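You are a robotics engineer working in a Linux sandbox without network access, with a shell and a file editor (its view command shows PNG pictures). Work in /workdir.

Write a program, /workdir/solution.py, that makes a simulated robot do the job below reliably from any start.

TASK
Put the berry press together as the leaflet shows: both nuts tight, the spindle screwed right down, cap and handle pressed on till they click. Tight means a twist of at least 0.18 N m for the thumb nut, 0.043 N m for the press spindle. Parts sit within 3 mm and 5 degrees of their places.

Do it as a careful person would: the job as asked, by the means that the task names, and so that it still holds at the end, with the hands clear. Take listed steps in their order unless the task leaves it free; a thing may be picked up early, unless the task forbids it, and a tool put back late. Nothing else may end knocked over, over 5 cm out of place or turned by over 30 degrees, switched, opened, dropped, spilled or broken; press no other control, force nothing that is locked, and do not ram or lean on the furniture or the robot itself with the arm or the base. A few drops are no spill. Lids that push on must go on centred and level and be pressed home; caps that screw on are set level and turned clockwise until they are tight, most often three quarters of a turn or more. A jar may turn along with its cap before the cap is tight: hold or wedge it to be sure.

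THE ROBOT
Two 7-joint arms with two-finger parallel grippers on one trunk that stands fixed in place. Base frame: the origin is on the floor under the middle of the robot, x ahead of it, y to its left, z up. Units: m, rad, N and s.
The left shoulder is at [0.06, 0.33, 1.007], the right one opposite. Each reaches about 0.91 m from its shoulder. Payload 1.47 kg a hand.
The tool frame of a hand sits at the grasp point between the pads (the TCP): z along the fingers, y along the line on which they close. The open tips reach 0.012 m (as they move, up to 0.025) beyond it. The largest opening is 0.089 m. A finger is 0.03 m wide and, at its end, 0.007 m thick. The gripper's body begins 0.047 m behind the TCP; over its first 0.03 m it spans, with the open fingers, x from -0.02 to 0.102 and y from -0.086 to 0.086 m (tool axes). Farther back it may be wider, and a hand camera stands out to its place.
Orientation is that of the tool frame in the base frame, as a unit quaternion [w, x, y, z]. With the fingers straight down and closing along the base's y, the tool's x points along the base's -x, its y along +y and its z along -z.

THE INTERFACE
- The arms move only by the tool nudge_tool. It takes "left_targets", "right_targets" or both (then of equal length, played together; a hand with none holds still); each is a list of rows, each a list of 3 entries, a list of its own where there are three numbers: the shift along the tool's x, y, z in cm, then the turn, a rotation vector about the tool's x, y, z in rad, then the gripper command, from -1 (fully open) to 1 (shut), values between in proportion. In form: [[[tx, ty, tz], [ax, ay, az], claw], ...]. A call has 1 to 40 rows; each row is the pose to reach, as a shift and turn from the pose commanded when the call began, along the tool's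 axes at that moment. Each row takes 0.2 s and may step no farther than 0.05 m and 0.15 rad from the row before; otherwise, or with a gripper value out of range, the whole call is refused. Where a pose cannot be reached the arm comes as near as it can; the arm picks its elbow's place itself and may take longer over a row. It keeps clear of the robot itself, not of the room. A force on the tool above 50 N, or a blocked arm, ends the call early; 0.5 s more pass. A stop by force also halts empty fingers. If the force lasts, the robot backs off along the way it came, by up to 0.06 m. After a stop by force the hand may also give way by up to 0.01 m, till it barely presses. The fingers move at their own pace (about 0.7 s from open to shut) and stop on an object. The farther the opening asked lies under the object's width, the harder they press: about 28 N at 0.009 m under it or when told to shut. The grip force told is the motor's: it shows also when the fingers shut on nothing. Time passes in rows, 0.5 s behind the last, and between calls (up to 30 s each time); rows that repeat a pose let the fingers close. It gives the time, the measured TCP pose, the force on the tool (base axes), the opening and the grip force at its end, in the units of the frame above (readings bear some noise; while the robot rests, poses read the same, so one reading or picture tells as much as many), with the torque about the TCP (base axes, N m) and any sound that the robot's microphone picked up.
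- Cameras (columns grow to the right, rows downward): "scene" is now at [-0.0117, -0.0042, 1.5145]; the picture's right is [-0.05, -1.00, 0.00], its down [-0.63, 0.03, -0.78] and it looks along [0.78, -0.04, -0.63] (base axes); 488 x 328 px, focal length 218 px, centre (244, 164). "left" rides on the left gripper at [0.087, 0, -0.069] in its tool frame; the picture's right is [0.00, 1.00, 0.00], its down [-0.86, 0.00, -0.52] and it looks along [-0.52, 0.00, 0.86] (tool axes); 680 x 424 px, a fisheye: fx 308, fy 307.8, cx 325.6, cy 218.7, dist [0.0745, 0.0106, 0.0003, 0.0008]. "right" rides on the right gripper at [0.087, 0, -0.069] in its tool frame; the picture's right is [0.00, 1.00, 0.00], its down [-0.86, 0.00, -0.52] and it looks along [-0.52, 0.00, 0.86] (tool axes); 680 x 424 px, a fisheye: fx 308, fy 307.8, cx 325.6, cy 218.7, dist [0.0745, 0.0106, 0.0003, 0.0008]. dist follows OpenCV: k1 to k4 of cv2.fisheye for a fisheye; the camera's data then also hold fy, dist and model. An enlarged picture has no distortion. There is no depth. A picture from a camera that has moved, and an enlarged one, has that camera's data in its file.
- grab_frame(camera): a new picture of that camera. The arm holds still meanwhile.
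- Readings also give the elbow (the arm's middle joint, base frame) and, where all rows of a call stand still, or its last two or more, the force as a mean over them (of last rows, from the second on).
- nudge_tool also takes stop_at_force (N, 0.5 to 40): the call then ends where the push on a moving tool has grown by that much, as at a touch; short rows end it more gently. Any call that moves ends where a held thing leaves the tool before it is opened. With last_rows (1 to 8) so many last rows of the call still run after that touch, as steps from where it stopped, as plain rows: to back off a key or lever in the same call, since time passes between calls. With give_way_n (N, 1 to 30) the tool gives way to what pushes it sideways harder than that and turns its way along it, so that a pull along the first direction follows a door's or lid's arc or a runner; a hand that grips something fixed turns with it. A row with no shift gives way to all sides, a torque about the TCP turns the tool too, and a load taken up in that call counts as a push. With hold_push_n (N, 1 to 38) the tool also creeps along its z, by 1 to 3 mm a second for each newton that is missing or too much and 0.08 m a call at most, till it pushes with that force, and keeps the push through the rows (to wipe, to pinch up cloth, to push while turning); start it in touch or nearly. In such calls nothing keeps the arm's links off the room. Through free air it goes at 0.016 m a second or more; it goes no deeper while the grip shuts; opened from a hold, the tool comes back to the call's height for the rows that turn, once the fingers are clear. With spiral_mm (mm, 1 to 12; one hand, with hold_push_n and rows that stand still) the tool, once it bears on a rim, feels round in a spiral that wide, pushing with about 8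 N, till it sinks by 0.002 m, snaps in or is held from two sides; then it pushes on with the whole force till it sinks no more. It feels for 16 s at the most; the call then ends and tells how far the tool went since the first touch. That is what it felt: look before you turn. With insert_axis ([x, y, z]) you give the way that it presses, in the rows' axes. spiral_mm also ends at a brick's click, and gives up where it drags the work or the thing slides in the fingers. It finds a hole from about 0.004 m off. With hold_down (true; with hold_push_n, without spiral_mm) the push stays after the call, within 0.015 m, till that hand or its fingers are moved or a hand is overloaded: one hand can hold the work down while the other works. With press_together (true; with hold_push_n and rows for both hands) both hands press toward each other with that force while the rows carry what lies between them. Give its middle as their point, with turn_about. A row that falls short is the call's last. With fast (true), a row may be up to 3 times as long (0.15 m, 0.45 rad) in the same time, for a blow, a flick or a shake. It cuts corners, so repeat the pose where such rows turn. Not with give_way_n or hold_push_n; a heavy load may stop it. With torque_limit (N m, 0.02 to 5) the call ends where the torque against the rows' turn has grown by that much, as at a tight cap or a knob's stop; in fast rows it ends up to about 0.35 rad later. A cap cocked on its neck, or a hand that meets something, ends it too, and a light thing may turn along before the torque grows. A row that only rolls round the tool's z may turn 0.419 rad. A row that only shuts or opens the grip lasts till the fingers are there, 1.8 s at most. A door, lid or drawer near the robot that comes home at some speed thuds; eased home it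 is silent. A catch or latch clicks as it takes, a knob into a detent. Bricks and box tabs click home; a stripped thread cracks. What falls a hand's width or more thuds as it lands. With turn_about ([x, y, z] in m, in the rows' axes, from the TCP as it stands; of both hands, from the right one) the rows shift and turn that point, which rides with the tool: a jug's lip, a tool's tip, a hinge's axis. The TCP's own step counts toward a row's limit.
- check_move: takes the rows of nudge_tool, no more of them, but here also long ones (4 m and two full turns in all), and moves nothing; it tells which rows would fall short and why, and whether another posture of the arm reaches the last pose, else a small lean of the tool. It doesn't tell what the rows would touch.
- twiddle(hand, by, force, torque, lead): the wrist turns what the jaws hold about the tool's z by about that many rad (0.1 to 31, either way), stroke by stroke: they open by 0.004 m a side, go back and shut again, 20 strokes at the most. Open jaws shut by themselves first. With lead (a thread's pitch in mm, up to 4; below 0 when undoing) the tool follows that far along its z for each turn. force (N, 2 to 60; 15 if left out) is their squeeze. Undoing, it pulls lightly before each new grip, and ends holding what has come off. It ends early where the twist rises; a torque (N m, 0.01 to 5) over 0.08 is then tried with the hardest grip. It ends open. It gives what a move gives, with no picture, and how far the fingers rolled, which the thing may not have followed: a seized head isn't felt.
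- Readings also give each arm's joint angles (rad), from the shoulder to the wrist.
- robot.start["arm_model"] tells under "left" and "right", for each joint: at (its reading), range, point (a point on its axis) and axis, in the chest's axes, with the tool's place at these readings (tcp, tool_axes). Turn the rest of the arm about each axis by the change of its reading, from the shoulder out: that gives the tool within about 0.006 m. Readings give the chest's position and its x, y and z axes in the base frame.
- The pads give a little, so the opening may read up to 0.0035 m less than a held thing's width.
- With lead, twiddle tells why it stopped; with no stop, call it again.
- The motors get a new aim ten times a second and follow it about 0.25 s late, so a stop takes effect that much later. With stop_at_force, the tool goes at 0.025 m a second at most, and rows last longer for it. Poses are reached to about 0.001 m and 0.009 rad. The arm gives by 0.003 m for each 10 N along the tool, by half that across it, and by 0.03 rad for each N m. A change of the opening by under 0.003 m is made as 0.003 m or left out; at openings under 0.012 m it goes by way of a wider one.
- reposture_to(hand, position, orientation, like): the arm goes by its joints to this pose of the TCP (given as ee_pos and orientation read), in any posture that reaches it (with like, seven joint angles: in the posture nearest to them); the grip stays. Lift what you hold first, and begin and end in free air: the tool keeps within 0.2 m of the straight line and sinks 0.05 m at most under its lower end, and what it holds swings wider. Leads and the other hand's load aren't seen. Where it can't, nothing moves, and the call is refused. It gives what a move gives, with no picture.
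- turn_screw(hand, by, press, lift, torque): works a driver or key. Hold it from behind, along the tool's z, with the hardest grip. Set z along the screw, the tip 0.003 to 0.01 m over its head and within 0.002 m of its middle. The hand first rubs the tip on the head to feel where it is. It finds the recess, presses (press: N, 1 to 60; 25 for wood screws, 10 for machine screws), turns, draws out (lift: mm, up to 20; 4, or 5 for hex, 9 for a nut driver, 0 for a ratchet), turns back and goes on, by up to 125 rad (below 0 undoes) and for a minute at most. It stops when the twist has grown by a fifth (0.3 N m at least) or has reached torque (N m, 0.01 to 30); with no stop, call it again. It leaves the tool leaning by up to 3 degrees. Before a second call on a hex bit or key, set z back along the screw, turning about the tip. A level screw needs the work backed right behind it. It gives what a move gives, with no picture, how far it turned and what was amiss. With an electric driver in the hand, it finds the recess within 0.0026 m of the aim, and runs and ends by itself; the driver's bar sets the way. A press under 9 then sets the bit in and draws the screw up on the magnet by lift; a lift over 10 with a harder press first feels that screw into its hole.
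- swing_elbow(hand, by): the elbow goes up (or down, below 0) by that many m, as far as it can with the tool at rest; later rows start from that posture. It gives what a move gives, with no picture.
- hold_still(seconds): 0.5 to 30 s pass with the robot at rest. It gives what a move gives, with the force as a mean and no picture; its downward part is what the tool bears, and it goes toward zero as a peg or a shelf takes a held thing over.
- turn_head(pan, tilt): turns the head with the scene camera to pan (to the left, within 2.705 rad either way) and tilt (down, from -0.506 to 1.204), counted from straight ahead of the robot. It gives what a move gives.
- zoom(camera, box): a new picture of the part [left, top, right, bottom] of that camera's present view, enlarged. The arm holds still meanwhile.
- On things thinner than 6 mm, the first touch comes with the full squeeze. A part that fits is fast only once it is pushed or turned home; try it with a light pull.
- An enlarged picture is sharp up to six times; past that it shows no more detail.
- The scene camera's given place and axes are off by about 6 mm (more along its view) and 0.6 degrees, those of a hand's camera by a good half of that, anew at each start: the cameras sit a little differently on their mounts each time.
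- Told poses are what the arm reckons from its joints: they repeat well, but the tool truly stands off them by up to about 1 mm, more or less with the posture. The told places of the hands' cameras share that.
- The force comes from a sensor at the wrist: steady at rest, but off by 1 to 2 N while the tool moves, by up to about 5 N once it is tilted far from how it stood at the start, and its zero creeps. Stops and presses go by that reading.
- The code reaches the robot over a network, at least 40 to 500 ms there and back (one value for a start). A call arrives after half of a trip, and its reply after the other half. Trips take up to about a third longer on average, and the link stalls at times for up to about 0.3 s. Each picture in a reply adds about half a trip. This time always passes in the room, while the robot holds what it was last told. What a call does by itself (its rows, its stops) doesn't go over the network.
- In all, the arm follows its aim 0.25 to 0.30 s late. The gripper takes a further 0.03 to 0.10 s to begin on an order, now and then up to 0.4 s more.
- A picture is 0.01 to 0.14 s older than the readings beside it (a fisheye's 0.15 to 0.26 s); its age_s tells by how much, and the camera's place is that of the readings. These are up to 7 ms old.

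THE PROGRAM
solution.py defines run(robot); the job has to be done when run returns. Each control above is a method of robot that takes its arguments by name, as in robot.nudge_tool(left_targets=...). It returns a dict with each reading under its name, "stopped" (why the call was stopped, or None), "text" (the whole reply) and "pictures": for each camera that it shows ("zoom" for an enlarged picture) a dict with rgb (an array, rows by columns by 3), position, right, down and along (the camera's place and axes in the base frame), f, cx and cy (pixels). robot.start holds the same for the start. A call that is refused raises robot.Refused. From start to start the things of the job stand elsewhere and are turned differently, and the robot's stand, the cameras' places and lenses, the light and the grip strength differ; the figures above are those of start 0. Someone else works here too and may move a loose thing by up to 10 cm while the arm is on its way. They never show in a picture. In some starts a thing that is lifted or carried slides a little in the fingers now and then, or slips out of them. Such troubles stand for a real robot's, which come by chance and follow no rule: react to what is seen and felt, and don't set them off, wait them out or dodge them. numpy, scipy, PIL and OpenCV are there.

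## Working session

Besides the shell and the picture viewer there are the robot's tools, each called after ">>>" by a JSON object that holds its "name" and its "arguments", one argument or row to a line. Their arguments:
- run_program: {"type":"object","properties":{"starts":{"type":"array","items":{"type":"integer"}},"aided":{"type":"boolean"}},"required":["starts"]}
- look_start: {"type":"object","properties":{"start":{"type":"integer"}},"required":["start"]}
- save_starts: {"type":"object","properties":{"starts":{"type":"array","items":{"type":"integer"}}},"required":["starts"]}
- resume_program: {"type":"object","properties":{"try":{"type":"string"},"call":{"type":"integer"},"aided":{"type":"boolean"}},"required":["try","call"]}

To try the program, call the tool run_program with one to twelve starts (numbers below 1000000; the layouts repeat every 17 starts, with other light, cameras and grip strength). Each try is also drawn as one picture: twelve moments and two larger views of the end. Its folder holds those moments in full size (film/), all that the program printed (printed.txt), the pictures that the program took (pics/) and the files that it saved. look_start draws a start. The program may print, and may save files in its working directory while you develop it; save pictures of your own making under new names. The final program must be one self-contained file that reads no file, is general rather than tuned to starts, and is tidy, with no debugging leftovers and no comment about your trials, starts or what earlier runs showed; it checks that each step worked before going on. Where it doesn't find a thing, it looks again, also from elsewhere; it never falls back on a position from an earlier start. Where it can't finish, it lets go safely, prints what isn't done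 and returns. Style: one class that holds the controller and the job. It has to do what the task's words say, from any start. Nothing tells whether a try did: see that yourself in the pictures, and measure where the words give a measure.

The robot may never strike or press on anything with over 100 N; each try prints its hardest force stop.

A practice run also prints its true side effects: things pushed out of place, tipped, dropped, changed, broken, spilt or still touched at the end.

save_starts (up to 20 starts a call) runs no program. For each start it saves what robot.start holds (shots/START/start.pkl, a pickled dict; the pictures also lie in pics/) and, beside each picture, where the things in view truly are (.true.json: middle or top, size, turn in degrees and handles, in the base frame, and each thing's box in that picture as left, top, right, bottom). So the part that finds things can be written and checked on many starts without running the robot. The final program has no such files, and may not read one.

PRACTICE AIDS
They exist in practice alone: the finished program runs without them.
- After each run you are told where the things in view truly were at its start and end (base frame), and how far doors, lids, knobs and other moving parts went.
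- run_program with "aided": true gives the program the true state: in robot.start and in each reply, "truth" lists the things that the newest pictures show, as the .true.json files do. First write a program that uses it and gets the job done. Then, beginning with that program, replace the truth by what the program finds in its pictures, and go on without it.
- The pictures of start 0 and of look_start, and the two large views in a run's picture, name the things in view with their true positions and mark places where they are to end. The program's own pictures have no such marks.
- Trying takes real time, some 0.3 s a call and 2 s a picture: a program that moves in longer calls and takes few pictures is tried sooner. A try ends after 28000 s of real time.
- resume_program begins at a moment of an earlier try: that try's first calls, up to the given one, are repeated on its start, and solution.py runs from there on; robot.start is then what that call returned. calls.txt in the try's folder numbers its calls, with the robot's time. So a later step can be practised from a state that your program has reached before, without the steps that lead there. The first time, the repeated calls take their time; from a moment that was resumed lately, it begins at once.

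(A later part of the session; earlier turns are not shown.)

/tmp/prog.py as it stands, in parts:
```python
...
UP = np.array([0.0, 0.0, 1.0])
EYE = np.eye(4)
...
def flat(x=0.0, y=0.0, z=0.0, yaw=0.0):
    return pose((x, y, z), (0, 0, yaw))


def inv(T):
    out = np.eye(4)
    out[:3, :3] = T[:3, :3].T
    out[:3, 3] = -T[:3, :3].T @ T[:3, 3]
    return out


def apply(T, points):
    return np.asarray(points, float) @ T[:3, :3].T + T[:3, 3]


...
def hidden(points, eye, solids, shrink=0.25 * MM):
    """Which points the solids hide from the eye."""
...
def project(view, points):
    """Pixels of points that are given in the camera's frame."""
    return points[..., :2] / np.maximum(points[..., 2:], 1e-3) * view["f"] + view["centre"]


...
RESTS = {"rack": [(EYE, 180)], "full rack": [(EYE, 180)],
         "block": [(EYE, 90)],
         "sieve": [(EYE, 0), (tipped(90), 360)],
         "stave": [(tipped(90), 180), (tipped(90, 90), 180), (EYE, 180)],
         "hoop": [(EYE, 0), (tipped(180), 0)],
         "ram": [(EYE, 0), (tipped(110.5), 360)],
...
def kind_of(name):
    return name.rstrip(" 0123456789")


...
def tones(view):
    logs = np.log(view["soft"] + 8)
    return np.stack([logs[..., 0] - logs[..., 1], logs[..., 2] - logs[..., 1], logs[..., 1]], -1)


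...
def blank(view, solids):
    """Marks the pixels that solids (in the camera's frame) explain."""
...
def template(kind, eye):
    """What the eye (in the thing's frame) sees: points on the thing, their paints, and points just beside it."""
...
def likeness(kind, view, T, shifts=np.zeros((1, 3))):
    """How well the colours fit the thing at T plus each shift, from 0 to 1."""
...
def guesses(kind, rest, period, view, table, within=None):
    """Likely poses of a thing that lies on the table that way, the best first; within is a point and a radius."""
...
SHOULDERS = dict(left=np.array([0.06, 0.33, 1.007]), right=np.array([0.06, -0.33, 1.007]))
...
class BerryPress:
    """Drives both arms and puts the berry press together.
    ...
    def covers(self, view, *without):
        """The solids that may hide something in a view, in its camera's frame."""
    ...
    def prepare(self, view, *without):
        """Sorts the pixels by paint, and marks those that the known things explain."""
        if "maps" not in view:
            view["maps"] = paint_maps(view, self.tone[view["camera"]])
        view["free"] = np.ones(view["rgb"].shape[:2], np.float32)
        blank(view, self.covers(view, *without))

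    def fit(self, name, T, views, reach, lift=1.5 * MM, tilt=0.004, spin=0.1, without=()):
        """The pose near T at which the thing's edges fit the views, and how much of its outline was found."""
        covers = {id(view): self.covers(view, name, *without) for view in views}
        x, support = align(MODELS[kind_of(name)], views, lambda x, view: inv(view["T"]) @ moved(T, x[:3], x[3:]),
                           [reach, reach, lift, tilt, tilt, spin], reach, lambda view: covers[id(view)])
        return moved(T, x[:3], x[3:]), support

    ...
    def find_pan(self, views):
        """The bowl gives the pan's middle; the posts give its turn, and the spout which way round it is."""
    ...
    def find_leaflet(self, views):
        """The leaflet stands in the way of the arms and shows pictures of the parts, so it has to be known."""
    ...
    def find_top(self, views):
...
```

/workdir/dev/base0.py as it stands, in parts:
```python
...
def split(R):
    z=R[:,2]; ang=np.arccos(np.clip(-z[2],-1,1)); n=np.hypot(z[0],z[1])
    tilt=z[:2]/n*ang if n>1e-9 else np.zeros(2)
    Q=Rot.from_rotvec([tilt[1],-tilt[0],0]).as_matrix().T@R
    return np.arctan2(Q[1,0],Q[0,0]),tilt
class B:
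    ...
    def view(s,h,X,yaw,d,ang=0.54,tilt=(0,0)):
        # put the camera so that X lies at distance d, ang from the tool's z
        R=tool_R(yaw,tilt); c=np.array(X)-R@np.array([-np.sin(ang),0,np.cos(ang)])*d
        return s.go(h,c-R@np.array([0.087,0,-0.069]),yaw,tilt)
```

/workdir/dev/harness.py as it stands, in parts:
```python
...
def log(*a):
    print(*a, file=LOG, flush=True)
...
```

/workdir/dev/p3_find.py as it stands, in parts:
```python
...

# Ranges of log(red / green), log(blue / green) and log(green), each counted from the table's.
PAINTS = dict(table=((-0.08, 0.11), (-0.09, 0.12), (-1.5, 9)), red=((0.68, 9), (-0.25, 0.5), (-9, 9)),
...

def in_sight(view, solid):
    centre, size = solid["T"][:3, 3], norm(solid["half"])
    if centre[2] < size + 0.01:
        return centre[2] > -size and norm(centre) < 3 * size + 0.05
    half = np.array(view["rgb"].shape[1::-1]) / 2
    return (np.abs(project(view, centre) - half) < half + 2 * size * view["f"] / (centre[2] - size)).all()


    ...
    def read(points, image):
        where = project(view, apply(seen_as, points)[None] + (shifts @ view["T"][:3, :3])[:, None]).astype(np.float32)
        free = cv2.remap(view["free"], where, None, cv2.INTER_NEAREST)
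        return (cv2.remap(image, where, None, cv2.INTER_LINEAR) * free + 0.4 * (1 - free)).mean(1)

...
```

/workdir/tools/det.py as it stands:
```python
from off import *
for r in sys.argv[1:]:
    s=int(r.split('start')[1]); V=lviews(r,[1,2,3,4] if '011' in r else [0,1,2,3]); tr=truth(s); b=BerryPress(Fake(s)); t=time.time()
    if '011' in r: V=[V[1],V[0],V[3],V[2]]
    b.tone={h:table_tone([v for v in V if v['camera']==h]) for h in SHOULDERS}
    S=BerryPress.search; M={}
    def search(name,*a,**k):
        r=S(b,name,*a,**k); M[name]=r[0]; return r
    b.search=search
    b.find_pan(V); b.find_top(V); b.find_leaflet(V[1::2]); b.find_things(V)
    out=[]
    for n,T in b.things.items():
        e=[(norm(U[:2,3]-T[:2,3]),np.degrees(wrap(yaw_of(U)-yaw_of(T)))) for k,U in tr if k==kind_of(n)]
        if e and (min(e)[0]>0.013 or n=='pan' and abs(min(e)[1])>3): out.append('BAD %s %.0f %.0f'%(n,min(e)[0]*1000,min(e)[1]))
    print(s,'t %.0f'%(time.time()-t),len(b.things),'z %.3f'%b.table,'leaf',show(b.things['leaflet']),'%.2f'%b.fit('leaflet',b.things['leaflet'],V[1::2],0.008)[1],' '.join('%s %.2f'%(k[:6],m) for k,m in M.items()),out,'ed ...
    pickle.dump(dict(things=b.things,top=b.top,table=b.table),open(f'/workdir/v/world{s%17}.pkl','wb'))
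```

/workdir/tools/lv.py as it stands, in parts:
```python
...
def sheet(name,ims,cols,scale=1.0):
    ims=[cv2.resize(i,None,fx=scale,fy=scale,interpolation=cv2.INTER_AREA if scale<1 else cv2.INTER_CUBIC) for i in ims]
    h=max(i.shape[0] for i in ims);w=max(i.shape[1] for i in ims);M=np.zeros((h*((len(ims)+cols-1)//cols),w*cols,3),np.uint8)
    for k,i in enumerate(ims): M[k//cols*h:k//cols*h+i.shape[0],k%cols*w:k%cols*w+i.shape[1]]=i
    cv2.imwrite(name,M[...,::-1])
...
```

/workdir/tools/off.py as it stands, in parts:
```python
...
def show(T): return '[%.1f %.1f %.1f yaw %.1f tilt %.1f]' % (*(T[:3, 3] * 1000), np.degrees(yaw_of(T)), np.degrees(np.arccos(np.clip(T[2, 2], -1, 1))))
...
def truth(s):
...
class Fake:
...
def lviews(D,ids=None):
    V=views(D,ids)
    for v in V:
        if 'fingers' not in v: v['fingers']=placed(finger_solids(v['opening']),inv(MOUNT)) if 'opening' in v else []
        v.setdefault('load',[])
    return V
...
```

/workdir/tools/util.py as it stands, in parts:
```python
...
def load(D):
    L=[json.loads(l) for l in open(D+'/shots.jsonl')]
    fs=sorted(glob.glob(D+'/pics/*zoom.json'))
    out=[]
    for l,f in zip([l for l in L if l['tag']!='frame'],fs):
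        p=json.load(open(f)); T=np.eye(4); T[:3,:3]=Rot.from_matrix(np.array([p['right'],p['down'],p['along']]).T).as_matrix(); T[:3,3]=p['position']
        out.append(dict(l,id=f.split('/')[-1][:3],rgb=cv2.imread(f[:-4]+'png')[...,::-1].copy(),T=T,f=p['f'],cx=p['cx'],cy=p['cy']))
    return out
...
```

```bash
cd /workdir/tools; cat > col3.py <<'EOF'
from off import *
runs=sorted(glob.glob('../runs/011_*')+glob.glob('../runs/018_*'))
rows={}
def uv(t): return np.c_[t[:,0]+t[:,1],t[:,0]-t[:,1],t[:,2]]
for r in runs:
    s=int(r.split('start')[1]); V=lviews(r,[1,2,3,4] if '011' in r else [0,1,2,3]); b=BerryPress(Fake(s)); W=pickle.load(open(f'../v/world{s%17}.pkl','rb')) if '011' in r and s!=34 else pickle.load(open(r+'/world.pkl','rb')) if '018' in r else None
    if W is None: continue
    b.__dict__.update(W)
    if s==27:
        del b.things['spindle']; b.things['hoop']=flat(*[T for k,T in truth(s) if k=='hoop'][0][:2,3],b.table)
    for v in V:
        VV=[w for w in V if w['camera']==v['camera']]
        ev=np.vstack([tones(w)[200:560:4,::4].reshape(-1,3) for w in VV]); ev=ev[(ev[:,0]+ev[:,1]<-0.25)&(ev[:,0]<0.03)&(ev[:,2]>3.8)]; med=np.median(ev,0)
        v['free']=np.ones((680,680),np.float32); blank(v,b.covers(v)); v['free']=cv2.erode(v['free'],np.ones((15,15)))
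        spots=np.mgrid[0.38:0.8:0.01,-0.5:0.5:0.01,0:1].reshape(3,-1).T+UP*0.74
        p=project(v,apply(inv(v['T']),spots)).astype(int); p=p[(p>=0).all(1)&(p<680).all(1)]; p=p[v['free'][p[:,1],p[:,0]]>0]; tt=tones(v)
        rows.setdefault('table',{}).setdefault(s,[]).append(uv(tt[p[:,1],p[:,0]]-med))
        for n,T in b.things.items():
            k=kind_of(n); T2,sup=b.fit(n,T,[v],0.009,0.004)
            if sup<0.45: continue
            seen=inv(v['T'])@T2; ins,pa,_=template(k,tuple(np.round(inv(seen)[:3,3]/0.06)*0.06))
            if not len(ins): continue
            P=apply(seen,ins); p=project(v,P).astype(int); ok=(p>=0).all(1)&(p<680).all(1)&~hidden(P,np.zeros(3),b.covers(v,n))
            for a in set(pa[ok]):
                q=p[ok&(pa==a)]; rows.setdefault(a+' '+k,{}).setdefault(s,[]).append(uv(tt[q[:,1],q[:,0]]-med))
for k in sorted(rows):
    per=np.array([np.percentile(np.vstack(a),[15,50,85] if k!='table' else [3,50,97],axis=0) for a in rows[k].values()])
    print('%-16s n%2d'%(k,len(per)),' | '.join('%s lo %.2f med %.2f..%.2f hi %.2f'%(c,per[:,0,i].min(),per[:,1,i].min(),per[:,1,i].max(),per[:,2,i].max()) for i,c in enumerate('uvL')))
EOF
python3 col3.py
```

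```text
black handle     n16 u lo -0.10 med 0.22..0.33 hi 0.46 | v lo -0.10 med -0.03..0.06 hi 0.17 | L lo -1.95 med -1.63..-0.91 hi -0.31
black nut        n16 u lo -0.07 med 0.26..0.38 hi 0.46 | v lo -0.19 med -0.11..0.06 hi 0.14 | L lo -1.97 med -1.60..-1.14 hi -0.44
black sieve      n16 u lo -0.08 med 0.13..0.33 hi 0.46 | v lo -0.35 med -0.12..0.10 hi 0.19 | L lo -1.99 med -1.56..-0.39 hi -0.21
brass cap        n16 u lo -0.60 med -0.38..-0.26 hi -0.01 | v lo 0.09 med 0.90..1.21 hi 1.50 | L lo -1.31 med -0.25..0.28 hi 0.72
oak ram          n16 u lo 0.04 med 0.15..0.26 hi 0.28 | v lo 0.19 med 0.28..0.46 hi 0.67 | L lo -0.49 med 0.11..0.29 hi 0.39
oak stave        n16 u lo -0.01 med 0.10..0.21 hi 0.25 | v lo 0.45 med 0.61..0.85 hi 1.18 | L lo -1.08 med -0.63..-0.17 hi 0.13
paper leaflet    n16 u lo 0.26 med 0.30..0.38 hi 0.40 | v lo -0.05 med -0.03..0.19 hi 0.23 | L lo -0.37 med 0.03..0.40 hi 0.52
red pan          n16 u lo 0.73 med 1.11..1.33 hi 1.59 | v lo 0.53 med 0.82..1.13 hi 1.35 | L lo -1.89 med -1.02..-0.75 hi -0.32
red yoke         n16 u lo 0.67 med 1.05..1.36 hi 1.45 | v lo 0.53 med 0.76..1.21 hi 1.38 | L lo -1.74 med -1.02..-0.64 hi -0.14
steel handle     n16 u lo 0.12 med 0.26..0.39 hi 0.43 | v lo -0.18 med -0.11..-0.03 hi 0.05 | L lo -1.41 med -0.10..0.28 hi 0.63
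steel hoop       n16 u lo -0.03 med 0.24..0.38 hi 0.45 | v lo -0.20 med -0.13..0.08 hi 0.11 | L lo -0.49 med -0.01..0.32 hi 0.65
steel pan        n16 u lo 0.00 med 0.28..0.43 hi 0.86 | v lo -0.16 med -0.05..0.25 hi 0.93 | L lo -1.10 med -0.43..0.05 hi 0.46
steel sieve      n16 u lo -0.13 med 0.08..0.34 hi 0.41 | v lo -0.18 med -0.11..0.04 hi 0.11 | L lo -1.97 med -0.81..-0.27 hi 0.23
steel spindle    n14 u lo -0.05 med 0.17..0.36 hi 0.44 | v lo -0.14 med -0.07..0.05 hi 0.34 | L lo -1.31 med -0.59..0.04 hi 0.54
table            n16 u lo -0.09 med 0.00..0.03 hi 0.31 | v lo -0.07 med -0.01..0.03 hi 0.35 | L lo -1.62 med 0.00..0.08 hi 0.35
walnut block     n15 u lo 0.19 med 0.34..0.46 hi 0.51 | v lo 0.07 med 0.51..0.68 hi 0.79 | L lo -1.68 med -0.81..-0.63 hi -0.34
walnut rack      n16 u lo 0.17 med 0.36..0.43 hi 0.50 | v lo 0.37 med 0.59..0.74 hi 0.89 | L lo -1.64 med -1.31..-1.05 hi -0.68
```

```bash
cd /workdir; python3 - <<'EOF'
import re
s=open('dev/p3_find.py').read()
a=s.index("# Ranges of log(red"); b=s.index("def in_sight")
s=s[:a]+'''# Ranges of the three tones, each counted from the table's.
PAINTS = dict(table=((-0.15, 0.13), (-0.3, 0.3), (-1.5, 9)), red=((0.68, 9), (0.4, 9), (-9, 9)),
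              walnut=((0.26, 0.62), (0.32, 1.0), (-3, -0.2)), oak=((0.04, 0.32), (0.2, 1.3), (-1.8, 9)),
              brass=((-1.2, -0.08), (0.45, 9), (-1.5, 9)), steel=((0.14, 0.56), (-0.35, 0.21), (-0.9, 9)),
              black=((0.11, 0.56), (-0.35, 0.25), (-9, -0.5)), paper=((0.2, 0.52), (-0.2, 0.32), (-0.45, 9)))


def tones(view):
    """Each pixel's lack of green, its warmth and its brightness, on log scales."""
    red, green, blue = np.moveaxis(np.log(view["soft"] + 8), -1, 0)
    return np.stack([red + blue - 2 * green, red - blue, green], -1)


def table_tone(views):
    """The median tone of what is green in the middle of these pictures."""
    every = np.vstack([tones(view)[200:560:4, ::4].reshape(-1, 3) for view in views])
    green = (every[:, 0] < -0.25) & (every[:, 0] + every[:, 1] < 0.06) & (every[:, 2] > 3.8)
    if not green.any():
        raise RuntimeError("the table was not seen")
    return np.median(every[green], axis=0)


def paint_maps(view, table):
    """How well each pixel fits each paint, from 0 to 1."""
    tone = tones(view) - table
    bare = (np.abs(tone[..., :2]) < [0.08, 0.15]).all(-1)
    if bare.mean() > 0.1:
        tone[..., 2] -= np.median(tone[bare, 2])
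    maps = {}
    for paint, ranges in PAINTS.items():
        low, high = np.array(ranges, np.float32).T
        maps[paint] = np.clip(0.5 + np.minimum(tone - low, high - tone) / [0.08, 0.1, 0.3], 0, 1).min(-1).astype(np.float32)
    return maps


'''+s[b:]
open('dev/p3_find.py','w').write(s)
EOF
cd tools; (python3 det.py ../runs/011_* > /tmp/a.txt &  python3 det.py ../runs/018_* > /tmp/b.txt; wait); cat /tmp/a.txt /tmp/b.txt | cut -c1-330
```

```text
22 t 15 21 z 0.744 leaf [879.6 34.3 745.2 yaw 1.1 tilt 0.0] 0.67 bowl 0.36 full r 0.71 block 0.71 yoke 0.85 hoop 0.57 ram 0.69 cap 0.81 handle 0.52 nut 1 0.54 nut 2 0.57 sieve 0.57 spindl 0.45 [] edge 0.39
24 t 16 21 z 0.737 leaf [719.6 1.0 734.3 yaw 0.7 tilt 0.3] 0.84 bowl 0.55 full r 0.76 block 0.68 yoke 0.82 hoop 0.51 ram 0.80 cap 0.63 handle 0.58 nut 1 0.66 nut 2 0.61 sieve 0.44 spindl 0.52 [] edge 0.33
25 t 12 21 z 0.741 leaf [795.4 -40.7 740.2 yaw 6.9 tilt 0.1] 0.89 bowl 0.59 full r 0.73 block 0.73 yoke 0.77 hoop 0.64 ram 0.72 cap 0.78 handle 0.52 nut 1 0.64 nut 2 0.66 sieve 0.67 spindl 0.53 [] edge 0.32
26 t 12 21 z 0.735 leaf [810.0 -39.9 733.9 yaw -1.7 tilt 0.0] 0.77 bowl 0.67 full r 0.78 block 0.65 yoke 0.72 hoop 0.69 ram 0.80 cap 0.79 handle 0.37 nut 1 0.65 nut 2 0.51 sieve 0.55 spindl 0.44 [] edge 0.35
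28 t 15 21 z 0.734 leaf [824.4 98.9 735.7 yaw 0.8 tilt 0.0] 0.78 bowl 0.62 full r 0.77 block 0.71 yoke 0.60 hoop 0.59 ram 0.78 cap 0.85 handle 0.53 nut 1 0.61 nut 2 0.63 sieve 0.67 spindl 0.48 [] edge 0.39
31 t 14 21 z 0.736 leaf [937.3 78.3 737.1 yaw -1.2 tilt 0.0] 0.53 bowl 0.58 full r 0.40 block 0.78 yoke 0.82 hoop 0.65 ram 0.64 cap 0.89 handle 0.62 nut 1 0.72 nut 2 0.65 sieve 0.55 spindl 0.55 ['BAD stave 1 48 -180', 'BAD stave 5 48 -180'] edge 0.44
33 t 16 21 z 0.734 leaf [831.9 41.8 730.3 yaw -2.6 tilt 0.2] 0.98 bowl 0.63 full r 0.74 block 0.73 yoke 0.82 hoop 0.54 ram 0.72 cap 0.87 handle 0.61 nut 1 0.62 nut 2 0.60 sieve 0.64 spindl 0.51 [] edge 0.34
34 t 19 21 z 0.745 leaf [860.8 118.2 740.0 yaw 10.4 tilt 0.1] 0.87 bowl 0.57 full r 0.75 block 0.70 yoke 0.78 hoop 0.58 ram 0.63 cap 0.83 handle 0.48 nut 1 0.63 nut 2 0.65 sieve 0.54 spindl 0.54 [] edge 0.39
18 t 18 21 z 0.730 leaf [831.2 72.5 730.8 yaw -0.3 tilt 0.2] 0.67 bowl 0.66 full r 0.72 block 0.73 yoke 0.75 hoop 0.64 ram 0.82 cap 0.92 handle 0.61 nut 1 0.79 nut 2 0.79 sieve 0.59 spindl 0.53 [] edge 0.34
19 t 17 20 z 0.744 leaf [814.7 4.4 743.6 yaw -6.8 tilt 0.2] 0.71 bowl 0.58 full r 0.74 block 0.79 yoke 0.86 hoop 0.47 ram 0.57 cap 0.85 handle 0.40 nut 1 0.63 nut 2 0.67 sieve 0.32 spindl 0.20 [] edge 0.35
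20 t 14 21 z 0.741 leaf [830.9 137.6 740.1 yaw -3.7 tilt 0.1] 0.94 bowl 0.56 full r 0.78 block 0.80 yoke 0.84 hoop 0.53 ram 0.66 cap 0.65 handle 0.57 nut 1 0.64 nut 2 0.64 sieve 0.64 spindl 0.48 [] edge 0.34
21 t 14 21 z 0.742 leaf [848.8 98.0 742.4 yaw 2.4 tilt 0.3] 0.78 bowl 0.41 full r 0.72 block 0.75 yoke 0.82 hoop 0.61 ram 0.66 cap 0.80 handle 0.47 nut 1 0.70 nut 2 0.59 sieve 0.60 spindl 0.51 [] edge 0.39
23 t 16 21 z 0.744 leaf [816.8 -41.8 743.4 yaw 5.7 tilt 0.5] 0.96 bowl 0.47 full r 0.69 block 0.73 yoke 0.81 hoop 0.45 ram 0.59 cap 0.43 handle 0.50 nut 1 0.58 nut 2 0.35 sieve 0.56 spindl 0.51 [] edge 0.35
27 t 12 21 z 0.737 leaf [804.1 49.1 737.2 yaw 3.4 tilt 0.1] 0.95 bowl 0.61 full r 0.59 block 0.76 yoke 0.80 hoop 0.57 ram 0.78 cap 0.91 handle 0.54 nut 1 0.78 nut 2 0.72 sieve 0.64 spindl 0.56 [] edge 0.33
29 t 11 20 z 0.736 leaf [866.4 -133.8 738.3 yaw 1.3 tilt 0.2] 0.74 bowl 0.64 full r 0.69 block 0.58 yoke 0.68 hoop 0.71 ram 0.73 cap 0.92 handle 0.60 nut 1 0.82 nut 2 0.72 sieve 0.51 spindl 0.09 [] edge 0.33
30 t 13 21 z 0.736 leaf [869.4 106.8 738.1 yaw 7.4 tilt 0.0] 0.79 bowl 0.63 full r 0.71 block 0.74 yoke 0.89 hoop 0.54 ram 0.66 cap 0.73 handle 0.57 nut 1 0.66 nut 2 0.61 sieve 0.65 spindl 0.62 [] edge 0.39
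32 t 10 21 z 0.741 leaf [832.9 -89.2 743.1 yaw 3.8 tilt 0.2] 0.78 bowl 0.56 full r 0.76 block 0.75 yoke 0.85 hoop 0.61 ram 0.75 cap 0.85 handle 0.62 nut 1 0.63 nut 2 0.58 sieve 0.45 spindl 0.52 [] edge 0.35
```

```bash
cd /workdir; grep -n "CHECKPOINT" runs/017_start0/log.txt; awk '/CHECKPOINT 255/,/CHECKPOINT.*pressed/' runs/017_start0/log.txt | cut -c1-250; grep -A3 twiddle runs/017_start0/log.txt | cut -c1-330 | head -16; cat runs/017_start0/printed.txt | tail -30 | cut -c1-400
```

```text
39:CHECKPOINT 255 cap t=614 cpu 6
76:CHECKPOINT 265 pressed t=632 cpu 6
139:CHECKPOINT 292 yoke t=695 cpu 16
174:CHECKPOINT 305 nut 1 t=722 cpu 21
239:CHECKPOINT 310 screwed t=887 cpu 21
298:CHECKPOINT 335 nut 2 t=947 cpu 33
363:CHECKPOINT 340 screwed t=1122 cpu 33
CHECKPOINT 255 cap t=614 cpu 6
  #256 t=616 nudge_tool left n=2  pos [541.2, 31.3, 982.3] F [0.4, 0.7, -0.4] M [-0.12, 0.07, 0.01] op 0.0 q 0.6 0.3 -0.1 1.6 0.0 1.2 0.0
  #257 t=618 nudge_tool left n=5  pos [541.4, 31.3, 947.4] F [0.4, 1.0, 0.1] M [-0.17, 0.07, 0.0] op 0.0 q 0.6 0.3 -0.0 1.7 0.0 1.1 0.0
  #258 t=620 nudge_tool left n=7 {'stop_at_force': 3} pos [541.8, 31.1, 944.0] F [0.0, 0.6, 0.2] M [-0.11, 0.01, 0.01] op 0.0 q 0.6 0.3 -0.0 1.7 0.0 1.1 0.0 STOP row 5 (left hand): asked
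  #259 t=622 nudge_tool left n=5 {'hold_push_n': 10} pos [542.3, 30.3, 943.7] F [-1.9, 2.6, 10.0] M [-0.04, 0.16, -0.01] op 0.0 q 0.6 0.3 -0.0 1.7 0.0 1.1 0.0
TEXT [-0.115, -0.337, -0.19, 1.998, -0.066, 1.468, -0.288]
right_elbow: [0.0111, -0.334, 1.301]
left joints allow a turn about the tool's z of: [3.142, -3.142]
chest position: [-0.0002, -0.0001, 1.0069]
chest axes: [[1.0, 0.0, 0.0002], [0.0, 1.0, 0.0], [-0.0002, 0.0, 1.0]]
head pan, tilt: [-0.045, 0.675]
  #260 t=624 nudge_tool left n=5 {'hold_push_n': 20} pos [542.8, 29.9, 943.5] F [-5.1, 3.5, 19.6] M [0.06, 0.3, 0.01] op 0.0 q 0.6 0.3 -0.0 1.7 0.0 1.1 0.0
TEXT .115, -0.337, -0.19, 1.998, -0.066, 1.468, -0.288]
right_elbow: [0.0111, -0.334, 1.301]
left joints allow a turn about the tool's z of: [3.665, -3.142]
chest position: [-0.0004, 0.0, 1.0069]
chest axes: [[1.0, 0.0, 0.0005], [0.0, 1.0, -0.0001], [-0.0005, 0.0001, 1.0]]
head pan, tilt: [-0.045, 0.675]
  #261 t=626 nudge_tool left n=5 {'hold_push_n': 30} pos [543.4, 30.1, 942.4] F [-7.5, 5.5, 29.0] M [0.2, 0.43, 0.01] op 0.0 q 0.6 0.3 -0.0 1.7 0.0 1.1 0.0
     extra {'heard': 'snap'}
TEXT -0.19, 1.998, -0.066, 1.468, -0.288]
right_elbow: [0.0111, -0.334, 1.301]
left joints allow a turn about the tool's z of: [3.665, -3.142]
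chest position: [-0.0007, 0.0003, 1.007]
chest axes: [[1.0, 0.0, 0.0007], [0.0, 1.0, -0.0001], [-0.0007, 0.0001, 1.0]]
head pan, tilt: [-0.045, 0.675]
heard: snap
  #262 t=628 nudge_tool left n=5 {'hold_push_n': 38} pos [543.9, 29.7, 942.4] F [-11.8, 8.8, 39.6] M [0.32, 0.63, 0.02] op 0.0 q 0.6 0.4 -0.0 1.7 0.0 1.1 0.0
TEXT .115, -0.337, -0.19, 1.998, -0.066, 1.468, -0.288]
right_elbow: [0.0111, -0.334, 1.301]
left joints allow a turn about the tool's z of: [3.665, -3.142]
chest position: [-0.0009, 0.0004, 1.007]
chest axes: [[1.0, 0.0, 0.001], [0.0, 1.0, -0.0002], [-0.001, 0.0002, 1.0]]
head pan, tilt: [-0.045, 0.675]
  #263 t=630 nudge_tool left n=4  pos [543.4, 30.0, 942.5] F [1.3, 0.7, 19.5] M [0.01, 0.15, 0.0] op 0.0 q 0.6 0.3 -0.0 1.7 0.0 1.1 0.0
  #264 t=631 nudge_tool left n=10 {'stop_at_force': 3} pos [543.3, 30.1, 942.7] F [-0.3, 0.7, 0.4] M [-0.07, 0.02, 0.0] op 0.0 q 0.6 0.3 -0.0 1.7 0.0 1.1 0.0 STOP row 3 (left hand): asked
  #265 t=632 nudge_tool left n=2  pos [541.9, 30.8, 973.5] F [-0.1, 0.3, -0.4] M [-0.05, -0.01, 0.0] op 0.0 q 0.6 0.3 -0.0 1.6 0.0 1.2 0.0
CHECKPOINT 265 pressed t=632 cpu 6
  #306 t=787 twiddle right n=0 {'by': 25, 'lead': 1.25, 'force': 15, 'torque': 0.25} pos [541.0, -69.5, 982.8] F [-0.2, 0.3, 0.3] M [-0.06, -0.03, -0.01] op 44.9 q 0.5 0.3 -0.0 1.7 0.0 1.2 2.8
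     extra {'fingers rolled': 18.5, 'strokes': 7}
TEXT t: 786.8
left_ee_pos: [0.421, 0.4624, 1.0969]
--
  #307 t=849 twiddle right n=0 {'by': 25, 'lead': 1.25, 'force': 15, 'torque': 0.25} pos [541.2, -69.1, 981.1] F [-0.2, 0.3, 0.5] M [-0.06, -0.01, -0.03] op 44.9 q 0.5 0.3 -0.0 1.7 0.0 1.2 2.8
     extra {'fingers rolled': 15.708, 'strokes': 6}
TEXT t: 848.7
left_ee_pos: [0.421, 0.4624, 1.0968]
--
  #308 t=883 twiddle right n=0 {'by': 25, 'lead': 1.25, 'force': 15, 'torque': 0.25} pos [540.5, -69.3, 980.3] F [-0.2, 0.3, 0.4] M [-0.05, -0.03, -0.04] op 45.2 q 0.3 0.3 0.2 1.7 -0.1 1.2 0.4 STOP the twist at the wrist rose to the torque asked for
     extra {'fingers rolled': 3.578, 'strokes': 4}
TEXT t: 883.2
left_ee_pos: [0.421, 0.4624, 1.0969]
--
  #336 t=1010 twiddle left n=0 {'by': 25, 'lead': 1.25, 'force': 15, 'torque': 0.25} pos [539.4, 132.2, 985.7] F [0.4, 0.4, -0.4] M [-0.07, 0.06, -0.01] op 44.9 q 0.1 0.2 0.3 1.8 -0.0 1.2 -2.7
left_opening: 0.0449
left_grip_force: 0.0
left_joint angles: [0.099, 0.159, 0.309, 1.803, -0.042, 1.189, -2.712]
left_elbow: [0.1531, 0.305, 1.2878]
right_ee_pos: [0.4202, -0.4614, 1.0977]
right_orient
t: 1073.4
left_ee_pos: [0.5394, 0.1321, 0.9837]
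left_orientation: [-0.003, -0.004, 1.0, -0.001]
left_ft_force: [0.4, 0.4, -0.3]
left_mean force: [0.29, 0.38, -0.34]
left_torque: [-0.08, 0.07, 0.01]
left_opening: 0.0449
left_grip_force: 0.1
left_joint angles: [0.056, 0.166, 0.361, 1.801, -0.059, 1.19, -2.702]
left_elbow: [0.1558, 0.3059, 1.288]
right_ee_pos: [0.4202, -0.4614, 1.0977]
right_orientat
t: 1119.0
left_ee_pos: [0.5397, 0.1323, 0.9825]
left_orientation: [0.003, 0.959, -0.282, -0.001]
left_ft_force: [0.2, 0.5, -0.4]
left_mean force: [0.37, 0.42, -0.27]
left_torque: [-0.09, 0.05, 0.01]
left_opening: 0.0452
left_grip_force: 0.0
left_joint angles: [0.206, 0.157, 0.195, 1.806, -0.024, 1.182, -0.164]
left_elbow: [0.1532, 0.3, 1.288]
right_ee_pos: [0.4202, -0.4614, 1.0977]
right_orientati
```

```bash
cd /workdir/tools; python3 - <<'EOF'
from off import *
a=lviews('../runs/011_start31',[1,2]); c=lviews('../runs/018_start19',[2,3])
sheet('../v/a.png',[v['rgb'] for v in a+c],2,0.8)
s=31; V=lviews('../runs/011_start31',[1,2,3,4]); V=[V[1],V[0],V[3],V[2]]; b=BerryPress(Fake(s))
b.tone={h:table_tone([v for v in V if v['camera']==h]) for h in SHOULDERS}
b.find_pan(V); b.find_top(V); b.find_leaflet(V[1::2])
for v in V:
    b.prepare(v)
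    for sc,T in guesses('full rack',EYE,180,v,b.table)[:6]:
        T2,sup=b.fit('full rack',T,[v],0.01,0.003); print(v['id'],'%.2f'%sc,show(T),show(T2),'%.2f %.2f'%(sup,likeness('full rack',v,T2)[0]))
print([show(T) for k,T in truth(s) if k=='stave'])
EOF
```

```text
2 0.55 [730.1 278.5 736.1 yaw 0.0 tilt 0.0] [731.8 286.6 737.6 yaw -2.0 tilt 0.3] 0.44 0.67
2 0.54 [740.0 337.9 736.1 yaw 170.5 tilt 0.0] [740.2 338.6 739.8 yaw 175.0 tilt 0.1] 0.70 0.57
2 0.49 [740.0 288.4 736.1 yaw 161.1 tilt 0.0] [742.6 289.3 735.5 yaw 163.3 tilt 0.1] 0.30 0.47
2 0.40 [720.2 268.6 736.1 yaw 9.5 tilt 0.0] [720.4 271.0 737.2 yaw 8.0 tilt 0.0] 0.23 0.41
2 0.40 [710.3 258.7 736.1 yaw 18.9 tilt 0.0] [708.9 259.7 736.5 yaw 17.8 tilt 0.1] 0.24 0.40
2 0.40 [720.2 308.2 736.1 yaw 151.6 tilt 0.0] [722.4 305.5 733.0 yaw 151.7 tilt 0.0] 0.20 0.41
1 0.59 [730.1 288.4 736.1 yaw 0.0 tilt 0.0] [734.1 286.1 738.7 yaw -3.1 tilt 0.2] 0.46 0.68
1 0.50 [730.1 278.5 736.1 yaw 170.5 tilt 0.0] [732.0 282.7 737.9 yaw 171.9 tilt 0.1] 0.40 0.62
1 0.50 [740.0 357.7 736.1 yaw 0.0 tilt 0.0] [740.4 356.0 739.0 yaw -3.2 tilt 0.1] 0.28 0.44
1 0.45 [710.3 268.6 736.1 yaw 18.9 tilt 0.0] [709.6 270.5 735.5 yaw 17.9 tilt 0.0] 0.23 0.44
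1 0.43 [720.2 278.5 736.1 yaw 9.5 tilt 0.0] [720.3 279.4 737.6 yaw 8.1 tilt 0.1] 0.32 0.46
1 0.38 [749.9 367.6 736.1 yaw 170.5 tilt 0.0] [749.1 368.9 736.0 yaw 171.0 tilt 0.0] 0.26 0.35
4 0.25 [393.7 -77.7 736.1 yaw 0.0 tilt 0.0] [391.8 -70.7 736.0 yaw -3.4 tilt 0.0] 0.26 0.23
4 0.24 [710.3 -127.2 736.1 yaw 170.5 tilt 0.0] [710.9 -126.6 736.4 yaw 169.1 tilt 0.0] 0.10 0.19
4 0.24 [710.3 -127.2 736.1 yaw 161.1 tilt 0.0] [707.2 -127.9 736.0 yaw 162.0 tilt 0.0] 0.12 0.19
4 0.24 [393.7 -77.7 736.1 yaw 151.6 tilt 0.0] [395.5 -79.0 735.7 yaw 151.6 tilt 0.0] 0.23 0.21
4 0.23 [710.3 -127.2 736.1 yaw 142.1 tilt 0.0] [710.3 -127.2 737.2 yaw 141.4 tilt 0.0] 0.14 0.18
4 0.23 [403.6 -87.6 736.1 yaw 9.5 tilt 0.0] [406.0 -88.3 735.3 yaw 7.1 tilt 0.0] 0.23 0.25
3 0.31 [700.4 130.1 736.1 yaw 151.6 tilt 0.0] [699.1 133.3 735.4 yaw 153.5 tilt 0.0] 0.32 0.28
3 0.29 [690.5 130.1 736.1 yaw 142.1 tilt 0.0] [689.5 129.4 734.9 yaw 143.5 tilt 0.0] 0.24 0.26
3 0.28 [680.6 149.9 736.1 yaw 132.6 tilt 0.0] [679.7 147.6 735.8 yaw 131.5 tilt 0.0] 0.24 0.25
3 0.28 [720.2 209.2 736.1 yaw 170.5 tilt 0.0] [722.3 208.5 737.1 yaw 168.9 tilt 0.0] 0.33 0.29
3 0.27 [690.5 130.1 736.1 yaw 161.1 tilt 0.0] [691.6 130.3 737.7 yaw 162.1 tilt 0.0] 0.25 0.28
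3 0.27 [779.6 219.1 736.1 yaw 123.2 tilt 0.0] [783.4 218.4 735.7 yaw 125.2 tilt 0.0] 0.17 0.22
['[713.0 371.0 746.0 yaw -5.0 tilt 0.0]', '[708.0 319.0 746.0 yaw -5.0 tilt 0.0]', '[704.0 267.0 746.0 yaw -5.0 tilt 0.0]', '[699.0 215.0 746.0 yaw -5.0 tilt 0.0]', '[772.0 366.0 746.0 yaw -5.0 tilt 0.0]', '[768.0 314.0 746.0 yaw -5.0 tilt 0.0]', '[764.0 262.0 746.0 yaw -5.0 tilt 0.0]', '[759.0 210.0 746.0 yaw -5.0 tilt 0.0]']
```

View /workdir/v/a.png

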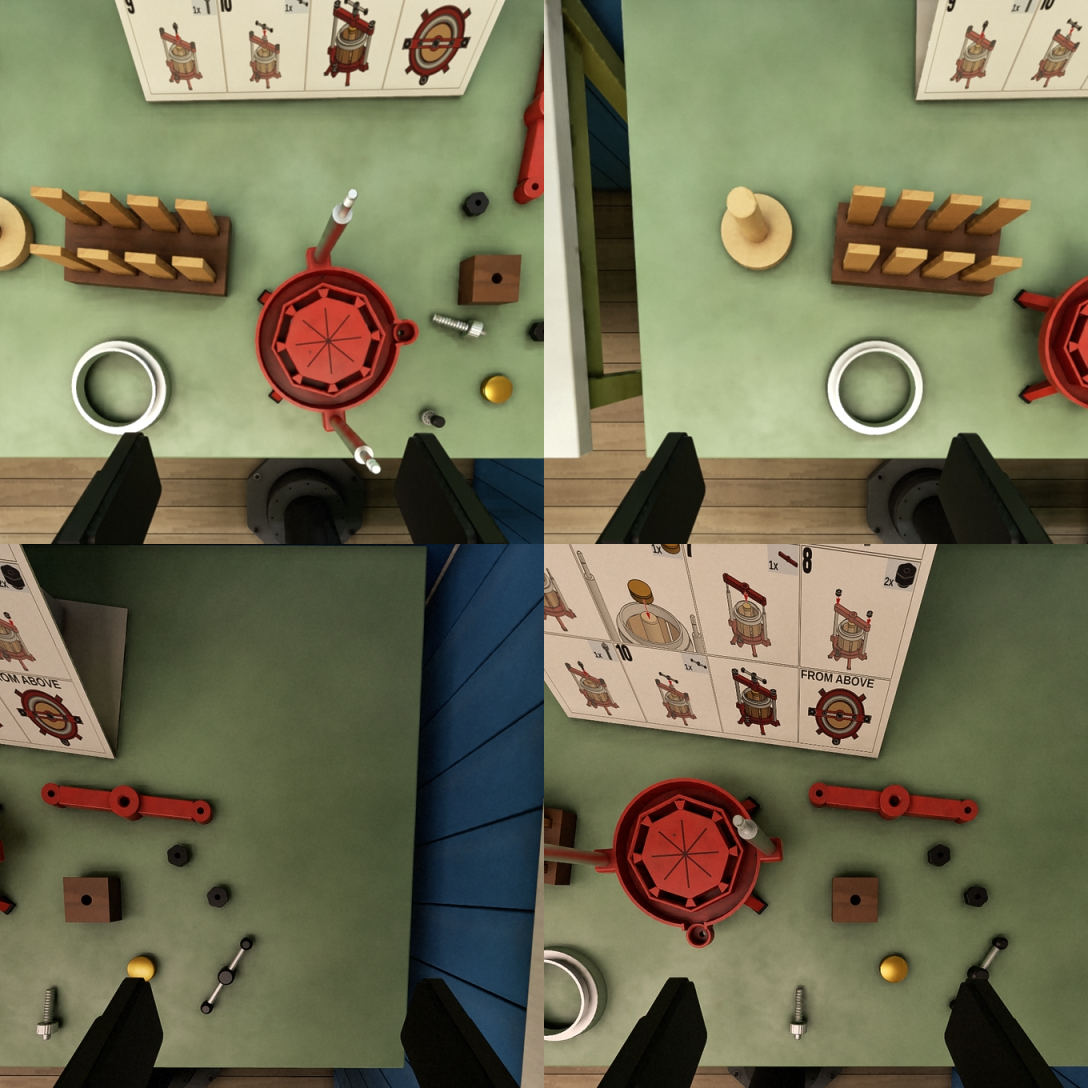

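```bash
cd /workdir/tools; python3 - <<'EOF'
from off import *
s=19; V=lviews('../runs/018_start19',[0,1,2,3]); b=BerryPress(Fake(s)); b.__dict__.update(pickle.load(open('../v/world2.pkl','rb')))
b.tone={h:table_tone([v for v in V if v['camera']==h]) for h in SHOULDERS}
print(show(b.things['sieve']),[show(T) for k,T in truth(s) if k=='sieve'])
del b.things['sieve']
for name in 'spindle','sieve':
  for v in V:
    b.prepare(v)
    for sc,T in guesses(name,*RESTS[name][0],v,b.table)[:3]:
        T2,sup=b.fit(name,T,[v],0.006,0.003); T3,sup3=b.fit(name,T2,[v],0.006,0.003); print(name,v['id'],'%.2f'%sc,show(T),show(T2),'%.2f %.2f'%(sup,likeness(name,v,T2)[0]),'%.2f %.2f'%(sup3,likeness(name,v,T3)[0]))
v=V[3]
sheet('../v/a.png',[V[0]['rgb'],V[1]['rgb'],np.dstack([v['maps'][k]*255 for k in ('steel','table','black')]).astype(np.uint8)],3,0.7)
EOF
```

```text
[388.3 122.4 743.8 yaw -0.0 tilt 0.0] ['[392.0 125.0 740.0 yaw 73.0 tilt 0.0]']
spindle 0 0.40 [375.4 302.1 749.2 yaw 170.5 tilt 81.6] [376.4 301.6 749.3 yaw 171.0 tilt 81.6] 0.23 0.28 0.23 0.28
spindle 0 0.39 [368.4 338.3 749.2 yaw 0.0 tilt 81.6] [367.6 339.0 749.3 yaw 0.7 tilt 81.6] 0.16 0.38 0.15 0.38
spindle 0 0.39 [355.6 543.6 749.2 yaw -47.4 tilt 81.6] [356.1 543.4 749.1 yaw -48.1 tilt 81.6] 0.07 0.39 0.07 0.39
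spindle 1 0.45 [305.6 96.0 749.2 yaw 56.8 tilt 81.6] [305.8 95.7 749.4 yaw 57.6 tilt 81.6] 0.34 0.46 0.35 0.46
spindle 1 0.45 [336.5 156.8 749.2 yaw -37.9 tilt 81.6] [336.6 153.8 749.1 yaw -32.8 tilt 81.6] 0.54 0.43 0.54 0.43
spindle 1 0.45 [298.0 99.6 749.2 yaw 47.4 tilt 81.6] [298.5 98.4 748.8 yaw 48.9 tilt 81.6] 0.36 0.36 0.35 0.37
spindle 2 0.49 [399.3 -98.6 749.2 yaw 9.5 tilt 81.6] [399.9 -98.2 749.2 yaw 7.7 tilt 81.6] 0.34 0.48 0.34 0.46
spindle 2 0.48 [398.8 -92.8 749.2 yaw 0.0 tilt 81.6] [397.8 -92.9 749.0 yaw -0.6 tilt 81.6] 0.41 0.49 0.42 0.50
spindle 2 0.47 [404.8 -92.8 749.2 yaw 0.0 tilt 81.6] [403.8 -93.3 749.0 yaw -0.3 tilt 81.6] 0.39 0.42 0.40 0.44
spindle 3 0.48 [357.7 -55.7 749.2 yaw -37.9 tilt 81.6] [358.0 -55.0 748.9 yaw -38.1 tilt 81.6] 0.35 0.47 0.38 0.45
spindle 3 0.48 [347.7 -101.7 749.2 yaw 9.5 tilt 81.6] [348.8 -100.0 748.7 yaw 8.3 tilt 81.6] 0.44 0.45 0.41 0.44
spindle 3 0.47 [347.7 -80.8 749.2 yaw -9.5 tilt 81.6] [349.2 -79.4 748.7 yaw -10.1 tilt 81.6] 0.45 0.44 0.46 0.43
sieve 0 0.33 [352.5 337.5 743.7 yaw 0.0 tilt 0.0] [354.2 338.3 743.6 yaw 0.0 tilt 0.0] 0.33 0.33 0.31 0.33
sieve 0 0.29 [395.0 120.0 743.7 yaw 0.0 tilt 0.0] [392.2 121.6 744.0 yaw 0.0 tilt 0.0] 0.73 0.29 0.74 0.29
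sieve 0 0.28 [387.5 585.0 743.7 yaw 0.0 tilt 0.0] [390.1 586.6 743.5 yaw 0.0 tilt 0.0] 0.35 0.26 0.37 0.26
sieve 1 0.48 [387.5 120.0 743.7 yaw 0.0 tilt 0.0] [388.4 122.4 743.8 yaw 0.0 tilt 0.0] 0.87 0.37 0.88 0.37
sieve 1 0.35 [387.5 117.5 743.7 yaw 0.0 tilt 0.0] [388.4 122.4 743.9 yaw -0.0 tilt 0.0] 0.87 0.37 0.88 0.37
sieve 1 0.34 [345.0 132.5 743.7 yaw 0.0 tilt 0.0] [347.5 133.4 743.5 yaw -0.0 tilt 0.0] 0.18 0.32 0.22 0.26
sieve 2 0.33 [375.0 -255.0 743.7 yaw 0.0 tilt 0.0] [376.6 -252.9 743.6 yaw -0.0 tilt 0.0] 0.33 0.30 0.35 0.30
sieve 2 0.32 [447.5 -260.0 743.7 yaw 0.0 tilt 0.0] [448.1 -259.3 743.8 yaw -0.0 tilt 0.0] 0.23 0.30 0.17 0.30
sieve 2 0.31 [357.5 -252.5 743.7 yaw 0.0 tilt 0.0] [356.0 -252.8 743.8 yaw 0.0 tilt 0.0] 0.14 0.30 0.12 0.29
sieve 3 0.35 [355.0 -35.0 743.7 yaw 0.0 tilt 0.0] [353.9 -33.1 744.0 yaw -0.0 tilt 0.0] 0.23 0.34 0.22 0.32
sieve 3 0.34 [355.0 -40.0 743.7 yaw 0.0 tilt 0.0] [353.9 -41.4 743.8 yaw 0.0 tilt 0.0] 0.22 0.33 0.21 0.33
sieve 3 0.31 [352.5 -145.0 743.7 yaw 0.0 tilt 0.0] [355.5 -145.2 742.8 yaw 0.0 tilt 0.0] 0.19 0.31 0.20 0.28
```

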